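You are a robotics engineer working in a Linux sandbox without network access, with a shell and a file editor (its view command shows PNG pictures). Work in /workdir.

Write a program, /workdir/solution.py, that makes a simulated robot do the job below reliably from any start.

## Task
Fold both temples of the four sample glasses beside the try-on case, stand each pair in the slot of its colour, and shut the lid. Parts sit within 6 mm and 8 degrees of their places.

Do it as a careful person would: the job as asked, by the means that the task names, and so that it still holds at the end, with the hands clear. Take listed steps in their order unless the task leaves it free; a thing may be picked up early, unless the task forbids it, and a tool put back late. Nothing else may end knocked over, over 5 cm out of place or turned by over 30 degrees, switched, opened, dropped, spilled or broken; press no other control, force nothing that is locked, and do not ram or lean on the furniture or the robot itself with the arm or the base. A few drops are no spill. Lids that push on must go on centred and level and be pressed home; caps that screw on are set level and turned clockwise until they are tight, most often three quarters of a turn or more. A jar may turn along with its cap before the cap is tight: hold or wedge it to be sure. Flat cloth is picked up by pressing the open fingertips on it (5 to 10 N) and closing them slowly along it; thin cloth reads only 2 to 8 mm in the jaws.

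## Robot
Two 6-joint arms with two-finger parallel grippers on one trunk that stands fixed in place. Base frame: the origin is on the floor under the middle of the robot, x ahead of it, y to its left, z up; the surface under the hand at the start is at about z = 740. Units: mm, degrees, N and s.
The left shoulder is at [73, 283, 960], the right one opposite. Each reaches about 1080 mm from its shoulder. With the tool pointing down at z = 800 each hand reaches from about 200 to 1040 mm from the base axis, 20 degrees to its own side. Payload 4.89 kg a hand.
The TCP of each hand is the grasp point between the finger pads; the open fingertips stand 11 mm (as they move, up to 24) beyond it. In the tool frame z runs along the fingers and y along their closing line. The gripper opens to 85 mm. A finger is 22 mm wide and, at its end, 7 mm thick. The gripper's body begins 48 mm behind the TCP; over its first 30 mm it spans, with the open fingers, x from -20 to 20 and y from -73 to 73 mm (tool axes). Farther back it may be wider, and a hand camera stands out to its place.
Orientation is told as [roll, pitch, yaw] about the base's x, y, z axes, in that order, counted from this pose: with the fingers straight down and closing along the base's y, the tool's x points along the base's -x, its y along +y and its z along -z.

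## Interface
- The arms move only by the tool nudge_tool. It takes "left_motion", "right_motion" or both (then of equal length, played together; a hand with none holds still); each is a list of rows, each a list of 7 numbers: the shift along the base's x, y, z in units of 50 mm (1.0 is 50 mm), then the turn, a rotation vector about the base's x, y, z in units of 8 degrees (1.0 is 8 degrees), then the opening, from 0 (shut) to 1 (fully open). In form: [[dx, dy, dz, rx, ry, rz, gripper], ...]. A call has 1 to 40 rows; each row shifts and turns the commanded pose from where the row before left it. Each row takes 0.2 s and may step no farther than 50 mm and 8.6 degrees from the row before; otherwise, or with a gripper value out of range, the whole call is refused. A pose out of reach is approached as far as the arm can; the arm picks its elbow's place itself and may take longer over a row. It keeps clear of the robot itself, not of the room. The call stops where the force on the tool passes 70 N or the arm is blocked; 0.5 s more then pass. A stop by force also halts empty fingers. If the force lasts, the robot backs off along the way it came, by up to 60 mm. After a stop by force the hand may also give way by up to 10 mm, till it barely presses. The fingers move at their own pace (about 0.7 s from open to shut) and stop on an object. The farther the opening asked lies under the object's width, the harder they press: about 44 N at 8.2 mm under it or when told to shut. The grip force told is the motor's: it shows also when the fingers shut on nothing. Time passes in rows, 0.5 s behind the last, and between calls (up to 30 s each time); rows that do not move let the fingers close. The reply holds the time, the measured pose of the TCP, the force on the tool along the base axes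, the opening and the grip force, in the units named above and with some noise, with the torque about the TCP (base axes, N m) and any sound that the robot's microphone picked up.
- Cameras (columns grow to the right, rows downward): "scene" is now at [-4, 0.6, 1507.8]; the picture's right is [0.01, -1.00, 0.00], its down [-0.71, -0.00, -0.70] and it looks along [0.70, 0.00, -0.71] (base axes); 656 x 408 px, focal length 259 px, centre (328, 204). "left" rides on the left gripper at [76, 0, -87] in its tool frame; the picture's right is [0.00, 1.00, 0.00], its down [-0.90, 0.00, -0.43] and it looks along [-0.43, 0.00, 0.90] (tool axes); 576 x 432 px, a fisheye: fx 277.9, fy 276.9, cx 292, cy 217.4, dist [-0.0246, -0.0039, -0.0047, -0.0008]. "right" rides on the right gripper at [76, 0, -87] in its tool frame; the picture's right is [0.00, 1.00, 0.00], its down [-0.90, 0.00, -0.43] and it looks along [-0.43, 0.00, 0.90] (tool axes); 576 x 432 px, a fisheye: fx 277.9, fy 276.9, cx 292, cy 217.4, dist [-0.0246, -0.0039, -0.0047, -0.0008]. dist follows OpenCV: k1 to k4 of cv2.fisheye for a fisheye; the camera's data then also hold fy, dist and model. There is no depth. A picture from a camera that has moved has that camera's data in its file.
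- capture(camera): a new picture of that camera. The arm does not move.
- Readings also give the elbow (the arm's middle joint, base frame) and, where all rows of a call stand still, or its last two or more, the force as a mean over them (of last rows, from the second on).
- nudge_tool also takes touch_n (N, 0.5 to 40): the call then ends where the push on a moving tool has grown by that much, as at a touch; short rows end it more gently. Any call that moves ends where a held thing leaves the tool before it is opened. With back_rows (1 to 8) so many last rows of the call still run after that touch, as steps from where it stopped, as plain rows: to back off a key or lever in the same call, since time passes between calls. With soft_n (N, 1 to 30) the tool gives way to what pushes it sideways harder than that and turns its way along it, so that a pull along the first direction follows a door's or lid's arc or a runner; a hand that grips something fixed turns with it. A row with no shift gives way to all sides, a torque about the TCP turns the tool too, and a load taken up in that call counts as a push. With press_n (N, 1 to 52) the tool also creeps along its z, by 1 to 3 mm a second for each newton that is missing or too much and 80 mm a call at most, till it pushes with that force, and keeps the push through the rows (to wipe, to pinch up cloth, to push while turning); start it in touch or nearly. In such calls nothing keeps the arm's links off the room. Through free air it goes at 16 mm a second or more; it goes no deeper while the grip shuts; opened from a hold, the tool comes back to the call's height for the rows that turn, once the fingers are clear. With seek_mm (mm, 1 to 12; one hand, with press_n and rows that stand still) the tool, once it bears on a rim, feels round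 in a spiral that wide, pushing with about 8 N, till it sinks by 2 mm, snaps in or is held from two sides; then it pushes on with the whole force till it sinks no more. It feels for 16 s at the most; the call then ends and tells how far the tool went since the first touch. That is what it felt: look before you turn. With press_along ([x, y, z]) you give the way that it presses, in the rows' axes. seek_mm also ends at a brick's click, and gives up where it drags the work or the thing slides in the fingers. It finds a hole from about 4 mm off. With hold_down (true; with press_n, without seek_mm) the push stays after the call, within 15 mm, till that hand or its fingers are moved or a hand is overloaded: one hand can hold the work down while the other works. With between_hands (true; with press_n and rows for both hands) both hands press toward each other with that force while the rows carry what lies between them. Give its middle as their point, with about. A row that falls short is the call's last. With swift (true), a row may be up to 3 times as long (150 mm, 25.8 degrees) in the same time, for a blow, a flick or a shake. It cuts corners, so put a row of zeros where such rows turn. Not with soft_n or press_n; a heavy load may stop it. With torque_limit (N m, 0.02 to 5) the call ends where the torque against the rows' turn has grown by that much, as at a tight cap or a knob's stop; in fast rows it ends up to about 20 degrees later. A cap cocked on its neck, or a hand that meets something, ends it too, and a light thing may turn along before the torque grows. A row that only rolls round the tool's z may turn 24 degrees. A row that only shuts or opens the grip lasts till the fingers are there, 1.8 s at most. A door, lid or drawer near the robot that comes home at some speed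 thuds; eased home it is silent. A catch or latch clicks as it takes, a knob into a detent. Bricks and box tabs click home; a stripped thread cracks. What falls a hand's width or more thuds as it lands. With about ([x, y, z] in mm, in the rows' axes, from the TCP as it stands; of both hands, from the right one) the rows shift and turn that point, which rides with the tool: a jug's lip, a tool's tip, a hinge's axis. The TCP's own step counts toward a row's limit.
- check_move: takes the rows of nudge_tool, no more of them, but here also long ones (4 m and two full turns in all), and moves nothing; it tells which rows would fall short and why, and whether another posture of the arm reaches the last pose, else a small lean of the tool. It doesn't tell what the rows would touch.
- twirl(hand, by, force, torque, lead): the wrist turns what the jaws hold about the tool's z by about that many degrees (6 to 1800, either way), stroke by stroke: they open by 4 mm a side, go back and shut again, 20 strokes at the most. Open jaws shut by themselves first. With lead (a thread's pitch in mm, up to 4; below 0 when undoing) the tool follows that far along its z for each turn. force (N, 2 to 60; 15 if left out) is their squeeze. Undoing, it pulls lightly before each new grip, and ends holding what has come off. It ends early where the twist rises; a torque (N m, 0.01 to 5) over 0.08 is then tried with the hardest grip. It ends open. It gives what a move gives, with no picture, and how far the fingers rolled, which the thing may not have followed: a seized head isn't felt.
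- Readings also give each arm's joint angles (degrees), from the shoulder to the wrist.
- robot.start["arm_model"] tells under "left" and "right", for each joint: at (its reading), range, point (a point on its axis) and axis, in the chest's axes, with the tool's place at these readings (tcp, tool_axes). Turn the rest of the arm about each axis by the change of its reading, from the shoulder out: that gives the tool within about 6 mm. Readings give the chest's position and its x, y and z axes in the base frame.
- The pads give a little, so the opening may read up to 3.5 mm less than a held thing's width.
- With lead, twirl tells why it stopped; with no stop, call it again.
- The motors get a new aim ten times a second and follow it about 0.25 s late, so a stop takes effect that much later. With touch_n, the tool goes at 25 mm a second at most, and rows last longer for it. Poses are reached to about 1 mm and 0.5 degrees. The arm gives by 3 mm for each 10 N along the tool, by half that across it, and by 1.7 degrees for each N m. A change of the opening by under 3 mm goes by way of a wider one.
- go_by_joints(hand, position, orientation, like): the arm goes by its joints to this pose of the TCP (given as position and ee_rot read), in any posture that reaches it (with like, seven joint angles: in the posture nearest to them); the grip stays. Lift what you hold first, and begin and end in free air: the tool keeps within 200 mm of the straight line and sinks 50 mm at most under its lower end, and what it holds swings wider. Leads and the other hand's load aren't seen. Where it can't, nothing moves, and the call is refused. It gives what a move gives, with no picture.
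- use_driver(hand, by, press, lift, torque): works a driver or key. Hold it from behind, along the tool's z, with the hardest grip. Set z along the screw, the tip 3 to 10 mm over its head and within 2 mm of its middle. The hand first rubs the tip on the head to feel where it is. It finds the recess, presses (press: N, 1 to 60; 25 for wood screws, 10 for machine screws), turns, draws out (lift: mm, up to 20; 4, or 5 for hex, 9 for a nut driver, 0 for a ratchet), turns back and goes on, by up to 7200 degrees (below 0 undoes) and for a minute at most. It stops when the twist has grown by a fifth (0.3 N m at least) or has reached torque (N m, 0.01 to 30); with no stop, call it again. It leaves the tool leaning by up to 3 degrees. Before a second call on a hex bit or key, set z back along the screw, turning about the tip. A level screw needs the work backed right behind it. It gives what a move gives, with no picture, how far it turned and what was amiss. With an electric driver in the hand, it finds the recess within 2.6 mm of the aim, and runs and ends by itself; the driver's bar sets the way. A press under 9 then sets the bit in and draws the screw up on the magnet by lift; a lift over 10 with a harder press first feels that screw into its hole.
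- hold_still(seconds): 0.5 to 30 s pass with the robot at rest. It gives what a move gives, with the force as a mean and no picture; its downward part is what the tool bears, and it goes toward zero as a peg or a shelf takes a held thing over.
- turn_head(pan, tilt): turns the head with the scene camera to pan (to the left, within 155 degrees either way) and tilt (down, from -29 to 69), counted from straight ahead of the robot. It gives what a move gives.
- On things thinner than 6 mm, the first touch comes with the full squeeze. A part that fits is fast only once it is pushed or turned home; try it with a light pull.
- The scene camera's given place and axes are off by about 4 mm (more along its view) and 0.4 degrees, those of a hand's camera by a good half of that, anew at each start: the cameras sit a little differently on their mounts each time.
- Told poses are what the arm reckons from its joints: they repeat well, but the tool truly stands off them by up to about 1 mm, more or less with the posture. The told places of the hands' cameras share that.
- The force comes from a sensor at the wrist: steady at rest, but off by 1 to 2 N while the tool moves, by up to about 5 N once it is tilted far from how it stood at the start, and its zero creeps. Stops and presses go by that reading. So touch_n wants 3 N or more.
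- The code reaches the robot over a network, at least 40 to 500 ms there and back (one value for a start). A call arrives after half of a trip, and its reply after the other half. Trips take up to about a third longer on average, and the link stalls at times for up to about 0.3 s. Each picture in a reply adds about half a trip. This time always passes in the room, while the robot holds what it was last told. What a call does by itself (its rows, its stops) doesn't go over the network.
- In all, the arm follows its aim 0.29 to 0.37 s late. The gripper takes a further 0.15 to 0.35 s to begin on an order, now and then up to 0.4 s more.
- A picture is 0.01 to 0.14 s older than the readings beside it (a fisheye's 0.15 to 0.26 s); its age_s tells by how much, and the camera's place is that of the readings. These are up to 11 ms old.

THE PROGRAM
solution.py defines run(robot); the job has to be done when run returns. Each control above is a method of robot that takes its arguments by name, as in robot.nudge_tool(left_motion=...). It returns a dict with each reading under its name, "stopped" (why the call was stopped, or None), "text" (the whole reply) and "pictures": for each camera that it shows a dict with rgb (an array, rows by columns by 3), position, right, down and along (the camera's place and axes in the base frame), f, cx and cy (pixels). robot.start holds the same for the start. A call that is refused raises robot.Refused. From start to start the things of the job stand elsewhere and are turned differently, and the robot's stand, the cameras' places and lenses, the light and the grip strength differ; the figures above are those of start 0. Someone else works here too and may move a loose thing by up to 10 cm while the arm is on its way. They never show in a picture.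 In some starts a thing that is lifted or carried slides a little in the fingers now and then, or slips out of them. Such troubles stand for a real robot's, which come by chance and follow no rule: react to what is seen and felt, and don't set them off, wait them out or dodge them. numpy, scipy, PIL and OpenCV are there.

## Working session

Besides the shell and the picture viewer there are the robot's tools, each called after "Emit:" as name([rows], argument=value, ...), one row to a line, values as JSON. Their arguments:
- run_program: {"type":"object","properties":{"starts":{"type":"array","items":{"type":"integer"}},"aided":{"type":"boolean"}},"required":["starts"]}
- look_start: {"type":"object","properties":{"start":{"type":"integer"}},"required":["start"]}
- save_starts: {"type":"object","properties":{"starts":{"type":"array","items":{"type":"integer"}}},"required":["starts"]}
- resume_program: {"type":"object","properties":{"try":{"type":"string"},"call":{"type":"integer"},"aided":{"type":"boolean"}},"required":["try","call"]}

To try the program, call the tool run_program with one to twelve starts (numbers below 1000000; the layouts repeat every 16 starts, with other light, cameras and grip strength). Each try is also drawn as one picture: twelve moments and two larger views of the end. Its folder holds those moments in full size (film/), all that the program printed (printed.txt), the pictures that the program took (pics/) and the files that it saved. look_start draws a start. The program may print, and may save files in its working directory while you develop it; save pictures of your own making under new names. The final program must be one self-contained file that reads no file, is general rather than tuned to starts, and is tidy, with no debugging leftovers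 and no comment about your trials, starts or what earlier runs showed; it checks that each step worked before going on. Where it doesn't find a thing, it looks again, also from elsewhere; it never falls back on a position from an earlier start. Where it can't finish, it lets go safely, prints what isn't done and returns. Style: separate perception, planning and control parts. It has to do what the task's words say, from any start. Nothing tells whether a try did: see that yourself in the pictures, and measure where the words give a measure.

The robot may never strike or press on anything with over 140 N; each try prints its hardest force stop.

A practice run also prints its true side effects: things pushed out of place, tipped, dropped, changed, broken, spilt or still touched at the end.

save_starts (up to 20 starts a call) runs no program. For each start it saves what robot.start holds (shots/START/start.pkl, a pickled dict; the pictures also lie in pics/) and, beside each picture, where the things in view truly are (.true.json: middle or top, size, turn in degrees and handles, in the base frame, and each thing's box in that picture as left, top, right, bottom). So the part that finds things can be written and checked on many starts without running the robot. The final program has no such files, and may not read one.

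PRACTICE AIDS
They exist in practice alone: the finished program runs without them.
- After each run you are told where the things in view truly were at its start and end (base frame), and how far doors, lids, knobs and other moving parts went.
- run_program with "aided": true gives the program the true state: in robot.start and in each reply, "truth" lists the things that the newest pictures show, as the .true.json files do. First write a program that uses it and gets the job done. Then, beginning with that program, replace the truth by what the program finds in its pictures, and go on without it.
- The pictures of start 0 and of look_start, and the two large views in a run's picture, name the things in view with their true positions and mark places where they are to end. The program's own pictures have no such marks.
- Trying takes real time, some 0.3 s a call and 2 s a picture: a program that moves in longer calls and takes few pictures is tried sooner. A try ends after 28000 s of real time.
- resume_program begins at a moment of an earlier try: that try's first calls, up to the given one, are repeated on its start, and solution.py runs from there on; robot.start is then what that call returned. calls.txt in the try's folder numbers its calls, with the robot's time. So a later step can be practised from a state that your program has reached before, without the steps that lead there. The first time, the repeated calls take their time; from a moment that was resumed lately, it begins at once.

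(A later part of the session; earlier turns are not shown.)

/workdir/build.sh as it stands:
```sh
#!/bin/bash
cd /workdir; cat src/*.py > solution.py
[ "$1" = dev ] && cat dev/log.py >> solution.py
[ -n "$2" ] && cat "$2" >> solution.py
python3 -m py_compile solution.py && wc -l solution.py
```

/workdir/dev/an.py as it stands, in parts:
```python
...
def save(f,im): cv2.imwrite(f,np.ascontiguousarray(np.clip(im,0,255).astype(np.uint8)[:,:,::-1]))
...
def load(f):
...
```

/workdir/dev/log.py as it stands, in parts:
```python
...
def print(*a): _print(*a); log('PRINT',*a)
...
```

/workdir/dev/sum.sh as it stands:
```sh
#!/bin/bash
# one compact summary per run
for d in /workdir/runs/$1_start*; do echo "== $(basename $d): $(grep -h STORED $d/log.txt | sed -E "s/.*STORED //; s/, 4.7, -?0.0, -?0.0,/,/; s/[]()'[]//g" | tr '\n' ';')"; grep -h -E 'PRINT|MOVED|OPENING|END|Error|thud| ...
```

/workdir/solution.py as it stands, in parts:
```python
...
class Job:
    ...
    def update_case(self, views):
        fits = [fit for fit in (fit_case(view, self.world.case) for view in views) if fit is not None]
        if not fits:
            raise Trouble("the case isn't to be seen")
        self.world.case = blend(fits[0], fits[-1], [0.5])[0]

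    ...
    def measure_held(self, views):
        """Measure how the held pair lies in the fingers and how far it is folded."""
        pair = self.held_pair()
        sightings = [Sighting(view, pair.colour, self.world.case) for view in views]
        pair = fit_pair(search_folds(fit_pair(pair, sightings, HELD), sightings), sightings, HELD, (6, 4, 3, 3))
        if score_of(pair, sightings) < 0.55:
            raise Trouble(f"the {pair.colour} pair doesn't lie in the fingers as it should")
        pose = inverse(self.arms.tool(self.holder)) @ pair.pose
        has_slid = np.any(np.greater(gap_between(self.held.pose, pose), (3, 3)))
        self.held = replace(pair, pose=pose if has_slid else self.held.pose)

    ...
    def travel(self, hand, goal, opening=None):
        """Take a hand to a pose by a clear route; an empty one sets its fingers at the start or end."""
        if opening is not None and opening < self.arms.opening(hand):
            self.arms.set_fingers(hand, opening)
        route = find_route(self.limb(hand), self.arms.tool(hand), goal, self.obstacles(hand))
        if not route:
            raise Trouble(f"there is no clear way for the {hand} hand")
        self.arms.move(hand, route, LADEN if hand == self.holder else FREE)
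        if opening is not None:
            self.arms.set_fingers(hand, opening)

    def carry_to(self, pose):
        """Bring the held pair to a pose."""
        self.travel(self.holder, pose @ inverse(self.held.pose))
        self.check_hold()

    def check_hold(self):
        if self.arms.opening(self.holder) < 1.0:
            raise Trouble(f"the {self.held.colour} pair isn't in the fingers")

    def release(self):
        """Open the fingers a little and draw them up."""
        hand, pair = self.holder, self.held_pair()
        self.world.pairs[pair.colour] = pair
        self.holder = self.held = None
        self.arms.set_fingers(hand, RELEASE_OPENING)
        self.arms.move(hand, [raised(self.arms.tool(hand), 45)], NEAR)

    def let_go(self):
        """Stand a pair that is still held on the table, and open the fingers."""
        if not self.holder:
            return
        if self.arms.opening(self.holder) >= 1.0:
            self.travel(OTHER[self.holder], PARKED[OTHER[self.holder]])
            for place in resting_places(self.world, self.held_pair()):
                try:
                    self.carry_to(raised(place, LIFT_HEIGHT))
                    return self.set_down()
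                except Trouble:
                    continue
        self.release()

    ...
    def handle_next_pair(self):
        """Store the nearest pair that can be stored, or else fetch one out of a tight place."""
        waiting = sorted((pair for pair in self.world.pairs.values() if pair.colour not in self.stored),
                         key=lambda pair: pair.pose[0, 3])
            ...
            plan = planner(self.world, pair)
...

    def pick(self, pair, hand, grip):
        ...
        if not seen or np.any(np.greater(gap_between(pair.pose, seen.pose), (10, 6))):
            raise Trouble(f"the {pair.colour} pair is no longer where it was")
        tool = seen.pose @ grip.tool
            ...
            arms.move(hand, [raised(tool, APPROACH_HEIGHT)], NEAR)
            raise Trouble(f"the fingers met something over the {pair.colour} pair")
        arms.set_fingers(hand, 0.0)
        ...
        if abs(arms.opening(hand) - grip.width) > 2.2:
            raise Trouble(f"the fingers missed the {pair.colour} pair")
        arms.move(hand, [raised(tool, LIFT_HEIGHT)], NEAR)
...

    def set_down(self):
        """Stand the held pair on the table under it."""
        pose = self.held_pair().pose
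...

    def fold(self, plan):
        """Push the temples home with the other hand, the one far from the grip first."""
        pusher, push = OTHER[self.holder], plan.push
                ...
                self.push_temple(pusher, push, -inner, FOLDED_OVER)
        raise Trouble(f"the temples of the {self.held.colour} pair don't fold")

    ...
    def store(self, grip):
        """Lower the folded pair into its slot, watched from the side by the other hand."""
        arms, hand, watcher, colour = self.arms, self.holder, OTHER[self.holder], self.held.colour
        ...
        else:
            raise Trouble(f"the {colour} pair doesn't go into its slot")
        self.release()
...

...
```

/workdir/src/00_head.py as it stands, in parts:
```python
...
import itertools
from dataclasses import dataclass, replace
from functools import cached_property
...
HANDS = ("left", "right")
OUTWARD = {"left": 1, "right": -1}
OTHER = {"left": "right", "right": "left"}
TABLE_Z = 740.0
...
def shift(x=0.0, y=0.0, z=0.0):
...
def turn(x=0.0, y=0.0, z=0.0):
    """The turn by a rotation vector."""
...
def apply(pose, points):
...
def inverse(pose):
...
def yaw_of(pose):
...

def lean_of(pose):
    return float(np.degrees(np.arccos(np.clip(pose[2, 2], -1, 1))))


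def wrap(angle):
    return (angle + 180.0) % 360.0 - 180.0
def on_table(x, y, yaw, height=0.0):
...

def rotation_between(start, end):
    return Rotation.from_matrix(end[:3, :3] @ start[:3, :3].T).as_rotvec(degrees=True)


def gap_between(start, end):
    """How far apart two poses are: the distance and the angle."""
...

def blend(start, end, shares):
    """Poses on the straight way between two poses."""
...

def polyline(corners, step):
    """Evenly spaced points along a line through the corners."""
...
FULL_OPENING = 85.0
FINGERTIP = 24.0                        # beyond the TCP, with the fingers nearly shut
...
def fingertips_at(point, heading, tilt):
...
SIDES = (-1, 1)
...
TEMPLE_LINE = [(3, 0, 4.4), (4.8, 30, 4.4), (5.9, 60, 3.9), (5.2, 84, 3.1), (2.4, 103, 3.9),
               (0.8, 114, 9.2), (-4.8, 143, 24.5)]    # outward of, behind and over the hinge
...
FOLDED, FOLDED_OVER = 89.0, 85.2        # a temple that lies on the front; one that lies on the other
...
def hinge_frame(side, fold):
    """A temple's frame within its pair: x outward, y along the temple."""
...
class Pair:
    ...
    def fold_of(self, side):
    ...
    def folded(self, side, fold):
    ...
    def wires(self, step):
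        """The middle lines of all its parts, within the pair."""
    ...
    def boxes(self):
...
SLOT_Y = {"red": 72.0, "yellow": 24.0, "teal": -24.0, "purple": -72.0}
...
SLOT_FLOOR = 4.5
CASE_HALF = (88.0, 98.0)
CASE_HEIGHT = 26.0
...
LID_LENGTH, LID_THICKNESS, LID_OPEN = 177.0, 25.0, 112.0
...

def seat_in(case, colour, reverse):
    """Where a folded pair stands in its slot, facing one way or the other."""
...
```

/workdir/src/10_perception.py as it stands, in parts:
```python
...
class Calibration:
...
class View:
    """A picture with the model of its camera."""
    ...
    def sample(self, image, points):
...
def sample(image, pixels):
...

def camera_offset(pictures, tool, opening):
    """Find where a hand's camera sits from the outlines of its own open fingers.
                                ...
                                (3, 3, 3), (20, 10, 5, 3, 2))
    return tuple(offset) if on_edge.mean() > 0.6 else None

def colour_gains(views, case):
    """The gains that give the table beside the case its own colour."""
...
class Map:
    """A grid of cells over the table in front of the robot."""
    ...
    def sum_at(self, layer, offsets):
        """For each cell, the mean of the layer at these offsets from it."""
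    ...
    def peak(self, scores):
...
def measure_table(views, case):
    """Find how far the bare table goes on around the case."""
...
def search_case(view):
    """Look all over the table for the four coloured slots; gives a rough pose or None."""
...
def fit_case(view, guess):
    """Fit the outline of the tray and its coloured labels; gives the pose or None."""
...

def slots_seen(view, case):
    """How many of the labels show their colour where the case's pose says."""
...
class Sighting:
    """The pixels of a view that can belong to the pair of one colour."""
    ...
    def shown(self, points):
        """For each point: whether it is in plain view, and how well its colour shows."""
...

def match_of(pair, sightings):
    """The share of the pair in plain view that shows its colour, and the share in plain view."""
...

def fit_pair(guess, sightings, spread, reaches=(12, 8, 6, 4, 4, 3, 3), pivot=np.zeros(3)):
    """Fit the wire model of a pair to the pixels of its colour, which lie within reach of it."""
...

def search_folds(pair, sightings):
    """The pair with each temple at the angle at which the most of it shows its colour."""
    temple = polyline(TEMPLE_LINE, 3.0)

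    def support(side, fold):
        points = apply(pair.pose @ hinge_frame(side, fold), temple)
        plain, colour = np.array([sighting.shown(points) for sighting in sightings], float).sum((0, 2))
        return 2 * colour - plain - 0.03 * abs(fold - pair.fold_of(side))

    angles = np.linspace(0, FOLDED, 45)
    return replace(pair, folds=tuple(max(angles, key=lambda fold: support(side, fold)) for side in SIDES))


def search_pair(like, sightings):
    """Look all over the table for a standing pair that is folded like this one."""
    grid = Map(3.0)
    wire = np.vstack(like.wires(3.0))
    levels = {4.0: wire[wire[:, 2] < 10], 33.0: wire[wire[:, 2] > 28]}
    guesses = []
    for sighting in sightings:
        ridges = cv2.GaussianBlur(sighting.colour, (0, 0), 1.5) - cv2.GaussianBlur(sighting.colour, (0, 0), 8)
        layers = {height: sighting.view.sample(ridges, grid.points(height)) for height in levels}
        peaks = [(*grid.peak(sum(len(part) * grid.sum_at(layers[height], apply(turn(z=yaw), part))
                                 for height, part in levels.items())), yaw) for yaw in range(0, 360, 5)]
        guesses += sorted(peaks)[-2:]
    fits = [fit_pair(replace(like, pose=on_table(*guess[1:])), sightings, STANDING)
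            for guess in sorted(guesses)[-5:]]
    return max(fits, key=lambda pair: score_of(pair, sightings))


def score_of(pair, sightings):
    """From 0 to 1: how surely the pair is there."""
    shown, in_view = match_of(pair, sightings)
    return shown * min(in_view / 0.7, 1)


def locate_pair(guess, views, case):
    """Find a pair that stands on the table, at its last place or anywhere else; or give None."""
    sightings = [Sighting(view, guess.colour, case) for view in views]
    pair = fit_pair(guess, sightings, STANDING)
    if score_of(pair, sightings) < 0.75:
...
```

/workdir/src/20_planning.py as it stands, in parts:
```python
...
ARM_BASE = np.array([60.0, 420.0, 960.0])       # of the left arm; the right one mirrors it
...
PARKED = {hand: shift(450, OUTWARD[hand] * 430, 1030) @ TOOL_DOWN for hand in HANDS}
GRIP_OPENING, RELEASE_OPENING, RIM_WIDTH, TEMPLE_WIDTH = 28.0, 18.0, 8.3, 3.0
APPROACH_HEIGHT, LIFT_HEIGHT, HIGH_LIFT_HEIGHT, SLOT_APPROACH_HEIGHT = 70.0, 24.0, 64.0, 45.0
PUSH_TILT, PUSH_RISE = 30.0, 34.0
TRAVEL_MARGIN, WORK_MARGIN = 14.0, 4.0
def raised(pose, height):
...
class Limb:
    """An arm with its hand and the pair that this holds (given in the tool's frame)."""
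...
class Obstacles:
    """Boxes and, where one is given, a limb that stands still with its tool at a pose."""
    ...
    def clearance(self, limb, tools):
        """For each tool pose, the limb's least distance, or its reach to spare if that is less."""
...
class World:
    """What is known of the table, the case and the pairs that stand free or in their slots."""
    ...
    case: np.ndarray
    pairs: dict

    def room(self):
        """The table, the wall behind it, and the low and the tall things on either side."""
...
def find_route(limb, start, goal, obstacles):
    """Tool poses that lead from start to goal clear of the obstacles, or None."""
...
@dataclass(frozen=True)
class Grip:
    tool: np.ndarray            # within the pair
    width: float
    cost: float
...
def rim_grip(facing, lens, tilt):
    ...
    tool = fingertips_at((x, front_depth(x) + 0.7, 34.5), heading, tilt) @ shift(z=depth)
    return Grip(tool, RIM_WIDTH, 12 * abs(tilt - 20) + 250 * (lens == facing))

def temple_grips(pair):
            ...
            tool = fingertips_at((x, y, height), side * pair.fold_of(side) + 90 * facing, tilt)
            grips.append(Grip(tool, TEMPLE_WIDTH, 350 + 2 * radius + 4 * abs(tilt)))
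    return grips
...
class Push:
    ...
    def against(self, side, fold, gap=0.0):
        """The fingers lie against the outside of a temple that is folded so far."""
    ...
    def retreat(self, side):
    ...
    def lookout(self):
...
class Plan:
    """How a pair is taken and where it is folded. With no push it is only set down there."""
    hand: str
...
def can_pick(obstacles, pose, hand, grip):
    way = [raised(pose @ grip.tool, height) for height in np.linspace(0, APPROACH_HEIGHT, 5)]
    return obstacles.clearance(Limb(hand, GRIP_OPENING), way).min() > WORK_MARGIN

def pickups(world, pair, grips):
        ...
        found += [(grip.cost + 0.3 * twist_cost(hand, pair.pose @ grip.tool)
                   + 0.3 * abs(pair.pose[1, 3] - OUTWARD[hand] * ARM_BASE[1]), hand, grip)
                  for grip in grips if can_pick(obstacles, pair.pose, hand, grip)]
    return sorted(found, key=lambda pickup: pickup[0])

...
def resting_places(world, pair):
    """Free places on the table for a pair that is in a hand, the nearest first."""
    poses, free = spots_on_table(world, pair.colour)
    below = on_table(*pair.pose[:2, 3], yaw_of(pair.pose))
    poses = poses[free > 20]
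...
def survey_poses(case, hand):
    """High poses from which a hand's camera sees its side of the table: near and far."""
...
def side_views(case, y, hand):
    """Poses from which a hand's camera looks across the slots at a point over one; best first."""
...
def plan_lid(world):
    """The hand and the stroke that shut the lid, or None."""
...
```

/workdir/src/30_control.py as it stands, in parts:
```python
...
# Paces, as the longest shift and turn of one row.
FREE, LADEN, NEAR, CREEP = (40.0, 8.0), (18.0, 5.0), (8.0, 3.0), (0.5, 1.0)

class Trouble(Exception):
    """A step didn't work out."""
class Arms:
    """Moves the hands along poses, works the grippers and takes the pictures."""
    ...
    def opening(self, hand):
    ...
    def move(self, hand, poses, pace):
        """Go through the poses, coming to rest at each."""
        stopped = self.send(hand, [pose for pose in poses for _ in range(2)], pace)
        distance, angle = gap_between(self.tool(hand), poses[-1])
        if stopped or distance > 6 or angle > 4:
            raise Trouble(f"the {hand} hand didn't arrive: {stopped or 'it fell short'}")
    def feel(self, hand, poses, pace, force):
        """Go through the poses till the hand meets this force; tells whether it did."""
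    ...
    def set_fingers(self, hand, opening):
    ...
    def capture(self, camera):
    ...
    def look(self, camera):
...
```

View /tmp/a.png

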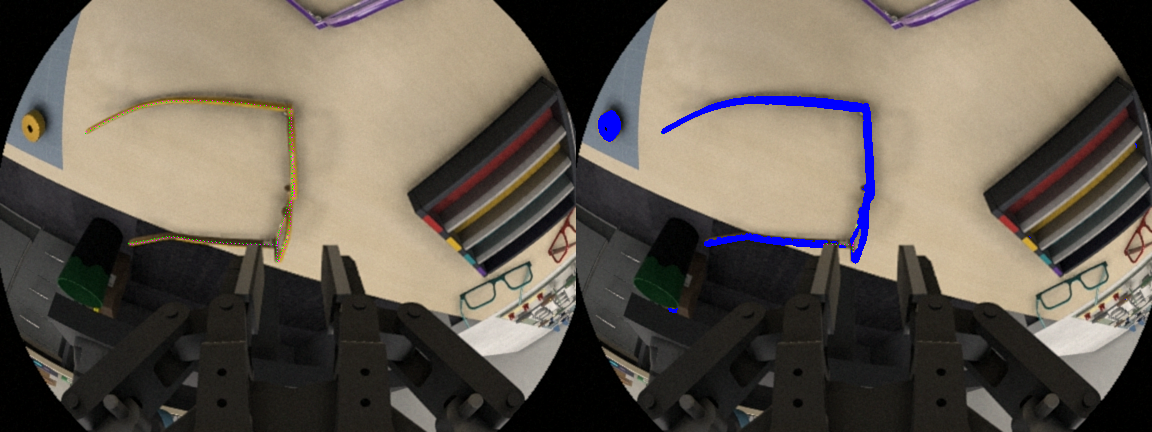

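```bash
cd /workdir
python3 - <<'E'
p='src/00_head.py'; s=open(p).read()
s=s.replace('''def lean_of(pose):
    return float(np.degrees(np.arccos(np.clip(pose[2, 2], -1, 1))))


''','')
s=s.replace('''def rotation_between(''','''def stood_under(pose):
    """The upright pose on the table under a pose."""
    return on_table(*pose[:2, 3], yaw_of(pose))


def rotation_between(''')
s=s.replace('''def blend(start''','''def is_near(start, end, distance, angle):
    return bool(np.all(np.less_equal(gap_between(start, end), (distance, angle))))


def blend(start''')
s=s.replace('''def seat_in(case, colour, reverse):''','''def is_over(case, pose):
    """Whether a pose lies in the tray or over it."""
    return bool(np.all(np.abs(apply(inverse(case), pose[:3, 3])[:2]) < CASE_HALF))


def seat_in(case, colour, reverse):''')
open(p,'w').write(s)

p='src/10_perception.py'; s=open(p).read()
a=s.index('def match_of'); b=s.index('def fit_pair')
s=s[:a]+'''def support_of(points, sightings):
    """How many of the points are in plain view, and how many of these show the colour."""
    return np.array([sighting.shown(points) for sighting in sightings], float).sum((0, 2))


def score_of(pair, sightings, above=0.0):
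    """From 0 to 1: how surely the pair is there, to judge by its parts above a height."""
    wire = np.vstack(pair.wires(3.0))
    points = apply(pair.pose, wire[wire[:, 2] > above])
    plain, colour = support_of(points, sightings)
    return colour / (plain + 0.05 * len(points)) * min(plain / len(points) / 0.7, 1)


# How far a fit may take a pair from its guess: shifts, turns and the folds of the temples.
STANDING = (30, 30, 0.02, 0.02, 0.02, 20, 2, 2)
SEATED = (10, 3, 0.02, 0.02, 0.02, 3, 0.02, 0.02)
HELD = (8, 0.4, 8, 0.5, 10, 0.3, 4, 4)
CLOSE_REACHES = (6, 4, 3, 3)


'''+s[b:]
a=s.index('def search_folds')
s=s[:a]+'''def search_folds(pair, sightings):
    """The pair with each temple at the angle at which the most of it shows its colour."""
    temple = polyline(TEMPLE_LINE, 3.0)

    def support(side, fold):
        plain, colour = support_of(apply(pair.pose @ hinge_frame(side, fold), temple), sightings)
        return 2 * colour - plain - 0.03 * abs(fold - pair.fold_of(side))

    angles = np.linspace(0, FOLDED, 45)
    return replace(pair, folds=tuple(max(angles, key=lambda fold: support(side, fold)) for side in SIDES))


def measure_pair(guess, views, case, spread, pivot=np.zeros(3)):
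    """Measure the pose and the folds of a pair from close by; gives None if it isn't there."""
    sightings = [Sighting(view, guess.colour, case) for view in views]
    pair = search_folds(fit_pair(guess, sightings, spread, pivot=pivot), sightings)
    pair = fit_pair(pair, sightings, spread, CLOSE_REACHES, pivot)
    return pair if score_of(pair, sightings) > 0.55 else None


def search_pair(like, sightings, case):
    """Look all over the table for a standing pair that is folded like this one."""
    grid = Map(3.0)
    wire = np.vstack(like.wires(3.0))
    levels = {4.0: wire[wire[:, 2] < 10], 34.0: wire[wire[:, 2] > 28]}
    beside_case = np.any(np.abs(apply(inverse(case), grid.points(0.0))[..., :2]) > CASE_HALF, axis=-1)
    guesses = []
    for sighting in sightings:
        ridges = cv2.GaussianBlur(sighting.colour, (0, 0), 1.5) - cv2.GaussianBlur(sighting.colour, (0, 0), 8)
        layers = {height: sighting.view.sample(ridges, grid.points(height)) * beside_case for height in levels}
        peaks = [(*grid.peak(sum(len(part) * grid.sum_at(layers[height], apply(turn(z=yaw), part))
                                 for height, part in levels.items())), yaw) for yaw in range(0, 360, 5)]
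        guesses += sorted(peaks)[-2:]
    return [fit_pair(replace(like, pose=on_table(*guess[1:])), sightings, STANDING)
            for guess in sorted(guesses)[-5:]]


def locate_on_table(guess, views, case):
    """Find a pair that stands on the table, at its last place or anywhere else; or give None."""
    sightings = [Sighting(view, guess.colour, case) for view in views]

    def score(pair):
        return 0.0 if is_over(case, pair.pose) else score_of(pair, sightings)

    pair = fit_pair(replace(guess, pose=stood_under(guess.pose)), sightings, STANDING)
    if score(pair) < 0.75:
        pair = max([pair] + search_pair(guess, sightings, case), key=score)
    return pair if score(pair) > 0.55 else None


def locate_in_case(guesses, views, case):
    """Find a folded pair in a slot by the tops of its rims; or give None."""
    sightings = [Sighting(view, guesses[0].colour, case) for view in views]
    fits = [fit_pair(guess, sightings, SEATED, CLOSE_REACHES) for guess in guesses]
    scores = [score_of(pair, sightings, above=CASE_HEIGHT - 2) for pair in fits]
    return fits[np.argmax(scores)] if max(scores) > 0.55 else None


def is_seated(pair, case):
    """Whether a pair that stands in the case is at its place."""
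    seat = min((seat_in(case, pair.colour, reverse) for reverse in (False, True)),
               key=lambda pose: gap_between(pose, pair.pose)[1])
    along, across, _ = apply(inverse(seat), pair.pose[:3, 3])
    return abs(along) < 4.5 and abs(across) < 10 and gap_between(seat, pair.pose)[1] < 5
'''
s=s.replace("if on_edge.mean() > 0.6 else None","if on_edge.mean() > 0.5 else None")
s=s.replace('''def slots_seen(view, case):''','''def locate_case(guess, views):
    """Find the case at its last place or anywhere else; or give None."""
    for guesses in ([guess], map(search_case, views)):
        for rough in guesses:
            fits = [fit_case(view, rough) for view in views if rough is not None]
            fits = [fit for fit in fits if fit is not None]
            if fits:
                return blend(fits[0], fits[-1], [0.5])[0]
    return None


def slots_seen(view, case):''')
open(p,'w').write(s)

p='src/20_planning.py'; s=open(p).read()
s=s.replace('''    pairs: dict

    def room(self):''','''    pairs: dict = field(default_factory=dict)
    setbacks: Counter = field(default_factory=Counter)      # by colour, hand and name of the grip

    def move_case(self, case):
        """Take a new pose for the case; the pairs in it go along."""
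        for pair in list(self.pairs.values()):
            if is_over(self.case, pair.pose):
                self.pairs[pair.colour] = replace(pair, pose=case @ inverse(self.case) @ pair.pose)
        self.case = case

    def room(self):''')
s=s.replace('''class Grip:
    tool: np.ndarray ''','''class Grip:
    name: tuple
    tool: np.ndarray ''')
s=s.replace("return Grip(tool, RIM_WIDTH,",'return Grip(("rim", facing, lens, tilt), tool, RIM_WIDTH,')
s=s.replace("grips.append(Grip(tool, TEMPLE_WIDTH, 350 + 2 * radius + 4 * abs(tilt)))",'''grips.append(Grip(("temple", side, radius, facing, tilt), tool, TEMPLE_WIDTH,
                              350 + 2 * radius + 4 * abs(tilt)))''')
s=s.replace('''    way = [raised(pose @ grip.tool, height) for height in np.linspace(0, APPROACH_HEIGHT, 5)]
''','''    lowest = 6.0 if pose[2, 3] > TABLE_Z + SLOT_FLOOR / 2 else 0.0        # a slot has room for the fingertips
    way = [raised(pose @ grip.tool, height) for height in np.linspace(lowest, APPROACH_HEIGHT, 5)]
''')
s=s.replace('''                   + 0.3 * abs(pair.pose[1, 3] - OUTWARD[hand] * ARM_BASE[1]), hand, grip)
''','''                   + 0.3 * abs(pair.pose[1, 3] - OUTWARD[hand] * ARM_BASE[1])
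                   + 150 * world.setbacks[pair.colour, hand, grip.name], hand, grip)
''')
s=s.replace("below = on_table(*pair.pose[:2, 3], yaw_of(pair.pose))","below = stood_under(pair.pose)")
s=s.replace('''    """How a pair is taken and where it is folded. With no push it is only set down there."""''','''    """How a pair is taken and where it is folded. With no push it is only set down there."""''')
open(p,'w').write(s)
p='src/00_head.py'; s=open(p).read()
s=s.replace("from dataclasses import dataclass, replace","from collections import Counter\nfrom dataclasses import dataclass, field, replace")
open(p,'w').write(s)
p='src/30_control.py'; s=open(p).read()
s=s.replace('''        distance, angle = gap_between(self.tool(hand), poses[-1])
        if stopped or distance > 6 or angle > 4:''','''        if stopped or not is_near(self.tool(hand), poses[-1], 6, 4):''')
open(p,'w').write(s)
E
cat > src/40_job.py <<'E'


# ======================================================================================
# The job
# ======================================================================================

ROUNDS, TROUBLES_IN_A_ROW = 24, 6
SEATING_SHIFT = 4.2             # toward its temples, which brings a front near the middle of its slot
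THINNEST_HOLD = 1.0


class Job:
    def __init__(self, robot):
        self.arms = Arms(robot)
        self.world = None
        self.stored = set()
        self.lid_is_shut = False
        self.holder = None              # the hand that holds a pair
        self.held = None                # that pair, in the frame of its tool

    def run(self):
        """Look, take the next step, and look again; after a trouble, put down what is held first."""
        troubles = 0
        for _ in range(ROUNDS):
            try:
                self.let_go()
                self.survey()
                if self.stored == set(COLOURS):
                    self.shut_lid()
                    break
                self.handle_next_pair()
                troubles = 0
            except Trouble as trouble:
                print(f"Trouble: {trouble}.")
                troubles += 1
                if troubles == TROUBLES_IN_A_ROW:
                    break
        self.finish()

    def finish(self):
        """Get the hands clear and tell what isn't done."""
        for step in (self.let_go, self.park_hands) if self.world else ():
            try:
                step()
            except Trouble as trouble:
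                print(f"Trouble: {trouble}.")
        undone = [f"the {colour} pair isn't in its slot" for colour in COLOURS if colour not in self.stored]
        undone += [] if self.lid_is_shut else ["the lid isn't shut"]
        print(f"Not done: {'; '.join(undone)}." if undone else "All four pairs are stored and the lid is shut.")

    # ---- Looking

    def find_case(self):
        """Search the table from the head; if the case doesn't show, also with the hands out of the way."""
        case = search_case(self.arms.look("scene"))
        if case is None:
            for hand in HANDS:
                self.arms.move(hand, [PARKED[hand]], FREE)
            found = (search_case(self.arms.look(camera)) for camera in ("scene", *HANDS))
            case = next((pose for pose in found if pose is not None), None)
        if case is None:
            raise Trouble("the case isn't to be seen")
        return case

    def first_views(self):
        """Look the table over from far and near, calibrate the hands' cameras and measure the table."""
        arms, case, views = self.arms, self.find_case(), []
        for hand in HANDS:
            pictures = [arms.robot.start["pictures"][hand]]
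            for pose in survey_poses(case, hand)[::-1]:
                arms.move(hand, [pose], FREE)
                pictures.append(arms.capture(hand))
            offset = camera_offset(pictures, arms.tool(hand), arms.opening(hand)) or Calibration.offset
            gains = colour_gains([View(picture) for picture in pictures[1:]], case)
            arms.calibrations[hand] = Calibration(offset, gains)
            views.append([View(picture, arms.calibrations[hand]) for picture in pictures[1:]])
        far, near = map(list, zip(*views))
        self.world = World(measure_table(near + far, case), case)
        return near, far

    def views_from_above(self, far):
        self.bring_hands({hand: survey_poses(self.world.case, hand)[far] for hand in HANDS}, FULL_OPENING)
        return [self.arms.look(hand) for hand in HANDS]

    def views_from_the_sides(self):
        """Look across the slots with one hand after the other."""
        views = []
        for hand in HANDS:
            self.park_hands()
            if self.watch_slot(hand, 36.0 * OUTWARD[hand]):
                views.append(self.arms.look(hand))
        if not views:
            raise Trouble("no hand can look into the case")
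        return views

    def survey(self):
        """Locate the case and the pairs, looking from farther out and into the case for missing ones."""
        near, far = (self.views_from_above(far=False), []) if self.world else self.first_views()
        self.update_case(near)
        missing = self.update_pairs(set(COLOURS) - self.stored, near + far)
        if missing and not far:
            missing = self.update_pairs(missing, near + self.views_from_above(far=True))
        if missing or self.stored == set(COLOURS):
            self.inspect_slots(missing | self.stored, self.views_from_the_sides())

    def update_case(self, views):
        case = locate_case(self.world.case, views)
        if case is None:
            raise Trouble("the case isn't to be seen")
        self.world.move_case(case)

    def update_pairs(self, colours, views):
        """Locate these pairs on the table; gives those that weren't found."""
        pairs, missing = self.world.pairs, set()
        for colour in colours:
            found = locate_on_table(pairs.get(colour, Pair(colour, on_table(0, 0, 0))), views, self.world.case)
            if found:
                pairs[colour] = found
            else:
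                missing.add(colour)
        return missing

    def inspect_slots(self, colours, views):
        """Look for these pairs in the case; those that stand at their places count as stored."""
        world = self.world
        for colour in colours:
            if colour in self.stored:
                guesses = [world.pairs[colour]]
            else:
                guesses = [Pair(colour, seat_in(world.case, slot, reverse), (FOLDED, FOLDED_OVER))
                           for slot in COLOURS for reverse in (False, True)]
            found = locate_in_case(guesses, views, world.case)
            if found and colour in self.stored and is_seated(found, world.case):
                continue
            self.stored.discard(colour)
            if found:
                world.pairs[colour] = found
            world.lost = world.lost - {colour} if found else world.lost | {colour}

    def held_pair(self):
        return replace(self.held, pose=self.arms.tool(self.holder) @ self.held.pose)

    def measure_held(self, views):
        """Measure how the held pair lies in the fingers and how far it is folded."""
        pads = apply(inverse(self.held.pose), (0, 0, FINGERTIP - 6))
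        pair = measure_pair(self.held_pair(), views, self.world.case, HELD, pads)
        if not pair:
            raise Trouble(f"the {self.held.colour} pair doesn't lie in the fingers as it should")
        self.held = replace(pair, pose=inverse(self.arms.tool(self.holder)) @ pair.pose)

    # ---- Moving

    def limb(self, hand):
        return Limb(hand, self.arms.opening(hand), self.held if hand == self.holder else None)

    def obstacles(self, hand):
        other = OTHER[hand]
        return Obstacles(self.world.boxes(without=self.held.colour if self.held else None),
                         self.limb(other), self.arms.tool(other))

    def try_travel(self, hand, goal, opening=None):
        """Take a hand to a pose if there is a clear route; an empty one can set its fingers too."""
        if opening is not None and opening < self.arms.opening(hand):
            self.arms.set_fingers(hand, opening)
        if not is_near(self.arms.tool(hand), goal, 2, 1.5):
            route = find_route(self.limb(hand), self.arms.tool(hand), goal, self.obstacles(hand))
            if not route:
                return False
            self.arms.move(hand, route, LADEN if hand == self.holder else FREE)
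        if opening is not None:
            self.arms.set_fingers(hand, opening)
        return True

    def travel(self, hand, goal, opening=None):
        if not self.try_travel(hand, goal, opening):
            raise Trouble(f"there is no clear way for the {hand} hand")

    def bring_hands(self, goals, opening):
        """Take both empty hands to their goals; one that finds its way blocked lets the other go first."""
        for hand in HANDS:
            if not self.try_travel(hand, goals[hand], opening):
                self.try_travel(OTHER[hand], PARKED[OTHER[hand]])
                self.travel(hand, PARKED[hand])
                for each in HANDS:
                    self.travel(each, goals[each], opening)
                return

    def park_hands(self):
        self.bring_hands(PARKED, 0.0)

    def watch_slot(self, hand, y):
        """Bring a hand to where its camera looks across the slots; tells whether there was room."""
        obstacles, limb = self.obstacles(hand), self.limb(hand)
        poses = (pose for pose in side_views(self.world.case, y, hand)
                 if obstacles.clearance(limb, [pose, raised(pose, 40)]).min() > TRAVEL_MARGIN)
        return any(self.try_travel(hand, pose) for pose in poses)

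    def carry_to(self, pose):
        """Bring the held pair to a pose."""
        self.travel(self.holder, pose @ inverse(self.held.pose))
        self.check_hold()

    def check_hold(self):
        if self.arms.opening(self.holder) < THINNEST_HOLD:
            raise Trouble(f"the {self.held.colour} pair isn't in the fingers")

    def release(self):
        """Open the fingers a little and draw them up."""
        hand, pair = self.holder, self.held_pair()
        self.world.pairs[pair.colour] = pair
        self.holder = self.held = None
        self.arms.set_fingers(hand, RELEASE_OPENING)
        self.arms.move(hand, [raised(self.arms.tool(hand), 45)], NEAR)

    def set_down(self):
        """Stand the held pair on the table under it."""
        place = raised(stood_under(self.held_pair().pose), -2)
        self.arms.feel(self.holder, [place @ inverse(self.held.pose)], NEAR, 3.0)
        self.release()

    def let_go(self):
        """Stand a pair that is still held on the table, and open the fingers."""
        if not self.holder:
            return
        self.try_travel(OTHER[self.holder], PARKED[OTHER[self.holder]])
        if self.arms.opening(self.holder) < THINNEST_HOLD:
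            return self.release()
        for place in resting_places(self.world, self.held_pair()):
            if self.try_travel(self.holder, raised(place, LIFT_HEIGHT) @ inverse(self.held.pose)):
                break
        return self.set_down()

    # ---- The pairs

    def handle_next_pair(self):
        """Store the nearest pair that can be stored, or else fetch one out of a tight place."""
        world = self.world
        waiting = sorted((pair for colour, pair in world.pairs.items() if colour not in self.stored | world.lost),
                         key=lambda pair: (not is_over(world.case, pair.pose), pair.pose[0, 3]))
        for planner, pair in itertools.product((plan_storing, plan_shifting), waiting):
            plan = planner(world, pair)
            if plan:
                break
        else:
            raise Trouble("no pair that is left can be taken" if waiting else "a pair isn't to be found")
        try:
            self.travel(OTHER[plan.hand], PARKED[OTHER[plan.hand]], 0.0)
            self.pick(pair, plan.hand, plan.grip)
            self.carry_to(plan.station)
            if plan.push:
                self.fold(plan)
                self.store(plan.grip)
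            else:
                self.set_down()
        except Trouble:
            world.setbacks[pair.colour, plan.hand, plan.grip.name] += 1
            raise

    def pick(self, pair, hand, grip):
        """Look at a pair from close by, take it and lift it."""
        arms, world = self.arms, self.world
        self.travel(hand, raised(pair.pose @ grip.tool, APPROACH_HEIGHT), GRIP_OPENING)
        if is_over(world.case, pair.pose):
            self.update_case([arms.look(hand)])
            seen = world.pairs[pair.colour]
        else:
            seen = measure_pair(pair, [arms.look(hand)], world.case, STANDING)
        if not seen or not is_near(pair.pose, seen.pose, 10, 6):
            raise Trouble(f"the {pair.colour} pair is no longer where it was")
        tool = seen.pose @ grip.tool
        arms.move(hand, [raised(tool, 40)], NEAR)
        if arms.feel(hand, [tool], NEAR, 5.0) and arms.tool(hand)[2, 3] > tool[2, 3] + 2:
            arms.move(hand, [raised(tool, APPROACH_HEIGHT)], NEAR)
            raise Trouble(f"the fingers met something over the {pair.colour} pair")
        arms.set_fingers(hand, 0.0)
        self.holder, self.held = hand, replace(seen, pose=inverse(grip.tool))
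        if abs(arms.opening(hand) - grip.width) > 2.2:
            self.release()
            raise Trouble(f"the fingers missed the {pair.colour} pair")
        arms.move(hand, [raised(tool, LIFT_HEIGHT)], NEAR)
        self.check_hold()

    def fold(self, plan):
        """Push the temples home with the other hand, the one far from the grip first."""
        pusher, push = OTHER[self.holder], plan.push
        far = -int(np.sign(plan.grip.tool[0, 3]))
        for enough in (83.5, 83.5, 83.5, 83.5, 82.0, 82.0):
            self.travel(pusher, plan.station @ push.lookout())
            self.measure_held([self.arms.look(hand) for hand in HANDS])
            if min(self.held.folds) > enough:
                self.travel(pusher, PARKED[pusher])
                return
            if not is_near(self.held_pair().pose, plan.station, 3, 2):
                self.carry_to(plan.station)
            inner = max(SIDES, key=lambda side: self.held.fold_of(side) + 2 * (side == far))
            if self.held.fold_of(inner) < 85 and self.held.fold_of(-inner) < 30:
                self.push_temple(pusher, push, inner, FOLDED)
            else:
                self.push_temple(pusher, push, -inner, FOLDED_OVER)
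        raise Trouble(f"the temples of the {self.held.colour} pair don't fold")

    def push_temple(self, pusher, push, side, home):
        arms, pose = self.arms, self.held_pair().pose
        stroke = pose @ np.array(push.stroke(side, min(self.held.fold_of(side), home - 4), home - 4))
        self.travel(pusher, stroke[0])
        if not arms.feel(pusher, stroke[1:], NEAR, 5.0):
            arms.feel(pusher, [pose @ push.against(side, home, gap=-2.0)], CREEP, 3.0)
            self.held = self.held.folded(side, home)
            arms.move(pusher, list(pose @ np.array(push.retreat(side))), NEAR)
        else:
            arms.move(pusher, [arms.tool(pusher) @ shift(z=-PUSH_RISE)], NEAR)
        self.check_hold()

    def store(self, grip):
        """Lower the folded pair into its slot, watched from the side by the other hand."""
        arms, hand, watcher, colour = self.arms, self.holder, OTHER[self.holder], self.held.colour
        folds = self.held.folds
        self.carry_to(raised(grip.seat(self.world.case, colour), SLOT_APPROACH_HEIGHT))
        if not self.watch_slot(watcher, SLOT_Y[colour]):
            raise Trouble(f"the {watcher} hand can't look into the case")
        for _ in range(3):
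            expected, view = self.world.case, arms.look(hand)
            self.update_case([view])
            if not is_near(expected, self.world.case, 12, 5):
                raise Trouble("the case is no longer where it was")
            self.measure_held([view, arms.look(watcher)])
            self.held = replace(self.held, folds=folds)
            if self.lower_into(grip.seat(self.world.case, colour)):
                break
        else:
            raise Trouble(f"the {colour} pair doesn't go into its slot")
        self.release()
        self.stored.add(colour)
        self.inspect_slots([colour], [arms.look(watcher)])
        if colour not in self.stored:
            raise Trouble(f"the {colour} pair doesn't stand at its place")

    def lower_into(self, seat):
        """Lower the held pair till it touches; tells whether that was on the floor of the slot."""
        over, entered, seated = (pose @ inverse(self.held.pose) for pose in (
            raised(seat, SLOT_APPROACH_HEIGHT), raised(seat, 12), raised(seat @ shift(y=SEATING_SHIFT), -3)))
        self.arms.move(self.holder, [raised(over, -15)], NEAR)
        if not self.arms.feel(self.holder, [entered], NEAR, 4.0):
            self.arms.feel(self.holder, [seated], SLOW, 3.0)
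        self.check_hold()
        if self.held_pair().pose[2, 3] < seat[2, 3] + 6:
            return True
        self.arms.move(self.holder, [over], NEAR)
        return False

    # ---- The lid

    def shut_lid(self):
        """Draw the lid over, and feel that it lies flat."""
        arms, case = self.arms, self.world.case
        plan = plan_lid(self.world)
        if not plan:
            raise Trouble("no hand reaches behind the lid")
        hand, stroke = plan
        self.park_hands()
        self.travel(hand, stroke[0])
        arms.feel(hand, stroke[1:], NEAR, 12.0)
        top = fingertips_at(apply(case, (-50, 0, CASE_HEIGHT + LID_THICKNESS)), yaw_of(case), 0)
        arms.move(hand, [raised(arms.tool(hand), 30), raised(top, 160)], LADEN)
        if slots_seen(arms.look(hand), case) >= 3:
            raise Trouble("the lid is still open")
        arms.move(hand, [raised(top, 25)], LADEN)
        touched = arms.feel(hand, [raised(top, -6)], SLOW, 8.0)
        self.lid_is_shut = touched and arms.tool(hand)[2, 3] < top[2, 3] + 4
        arms.move(hand, [raised(top, 200)], LADEN)


def run(robot):
    Job(robot).run()
E
python3 - <<'E'
p='/workdir/src/30_control.py'; s=open(p).read()
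s=s.replace("FREE, LADEN, NEAR, CREEP = (40.0, 8.0), (18.0, 5.0), (8.0, 3.0), (0.5, 1.0)","FREE, LADEN, NEAR, SLOW, CREEP = (40.0, 8.0), (18.0, 5.0), (8.0, 3.0), (1.5, 1.0), (0.5, 1.0)")
open(p,'w').write(s)
E
ls runs/013_start9/pics | tail -3; python3 - <<'E'
import sys; sys.path.insert(0,'/workdir/dev')
from an import *
ims=[]
for r in ('013_start9','013_start5'):
    d=load(sorted(glob.glob(f'/workdir/runs/{r}/cap*.pkl'))[-1]); ims.append(d['view'].rgb); print(slots_seen(d['view'],d['case']))
save('/tmp/a.png',np.hstack(ims))
E
```

```text
228_left.png
236_right.json
236_right.png
0
0
```

View /tmp/a.png

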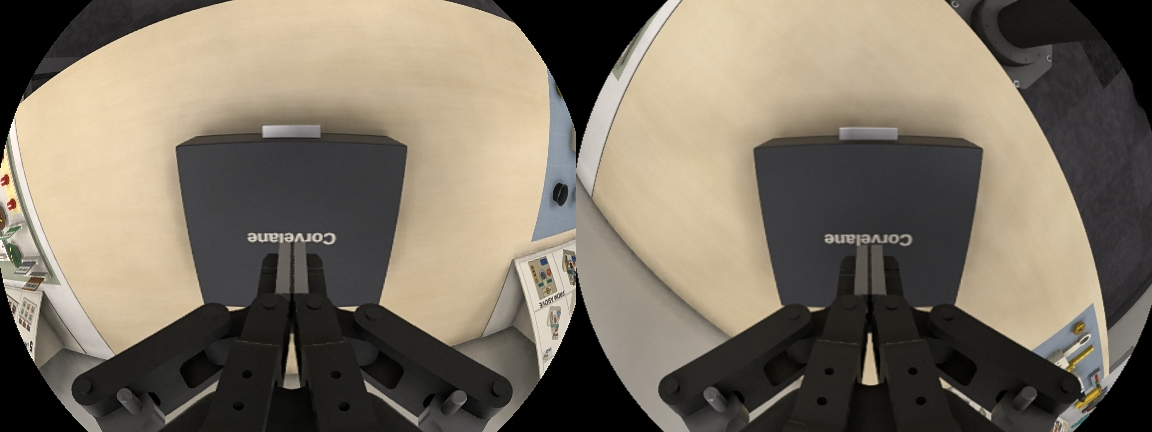

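```bash
cd /workdir && wc -l src/*.py dev/*.py *.py build.sh
```

```text
   229 src/00_head.py
   434 src/10_perception.py
   468 src/20_planning.py
    72 src/30_control.py
   374 src/40_job.py
    39 dev/an.py
    48 dev/base.py
    51 dev/bundle.py
    39 dev/cam.py
    90 dev/log.py
    13 mont.py
    33 plantest.py
    30 ptest.py
  1501 solution.py
    12 summ.py
    13 t1.py
    30 t2.py
    17 t3.py
    19 t4.py
    19 t5.py
     9 t6.py
     9 t7.py
     9 tile.py
     5 build.sh
  3563 total
```

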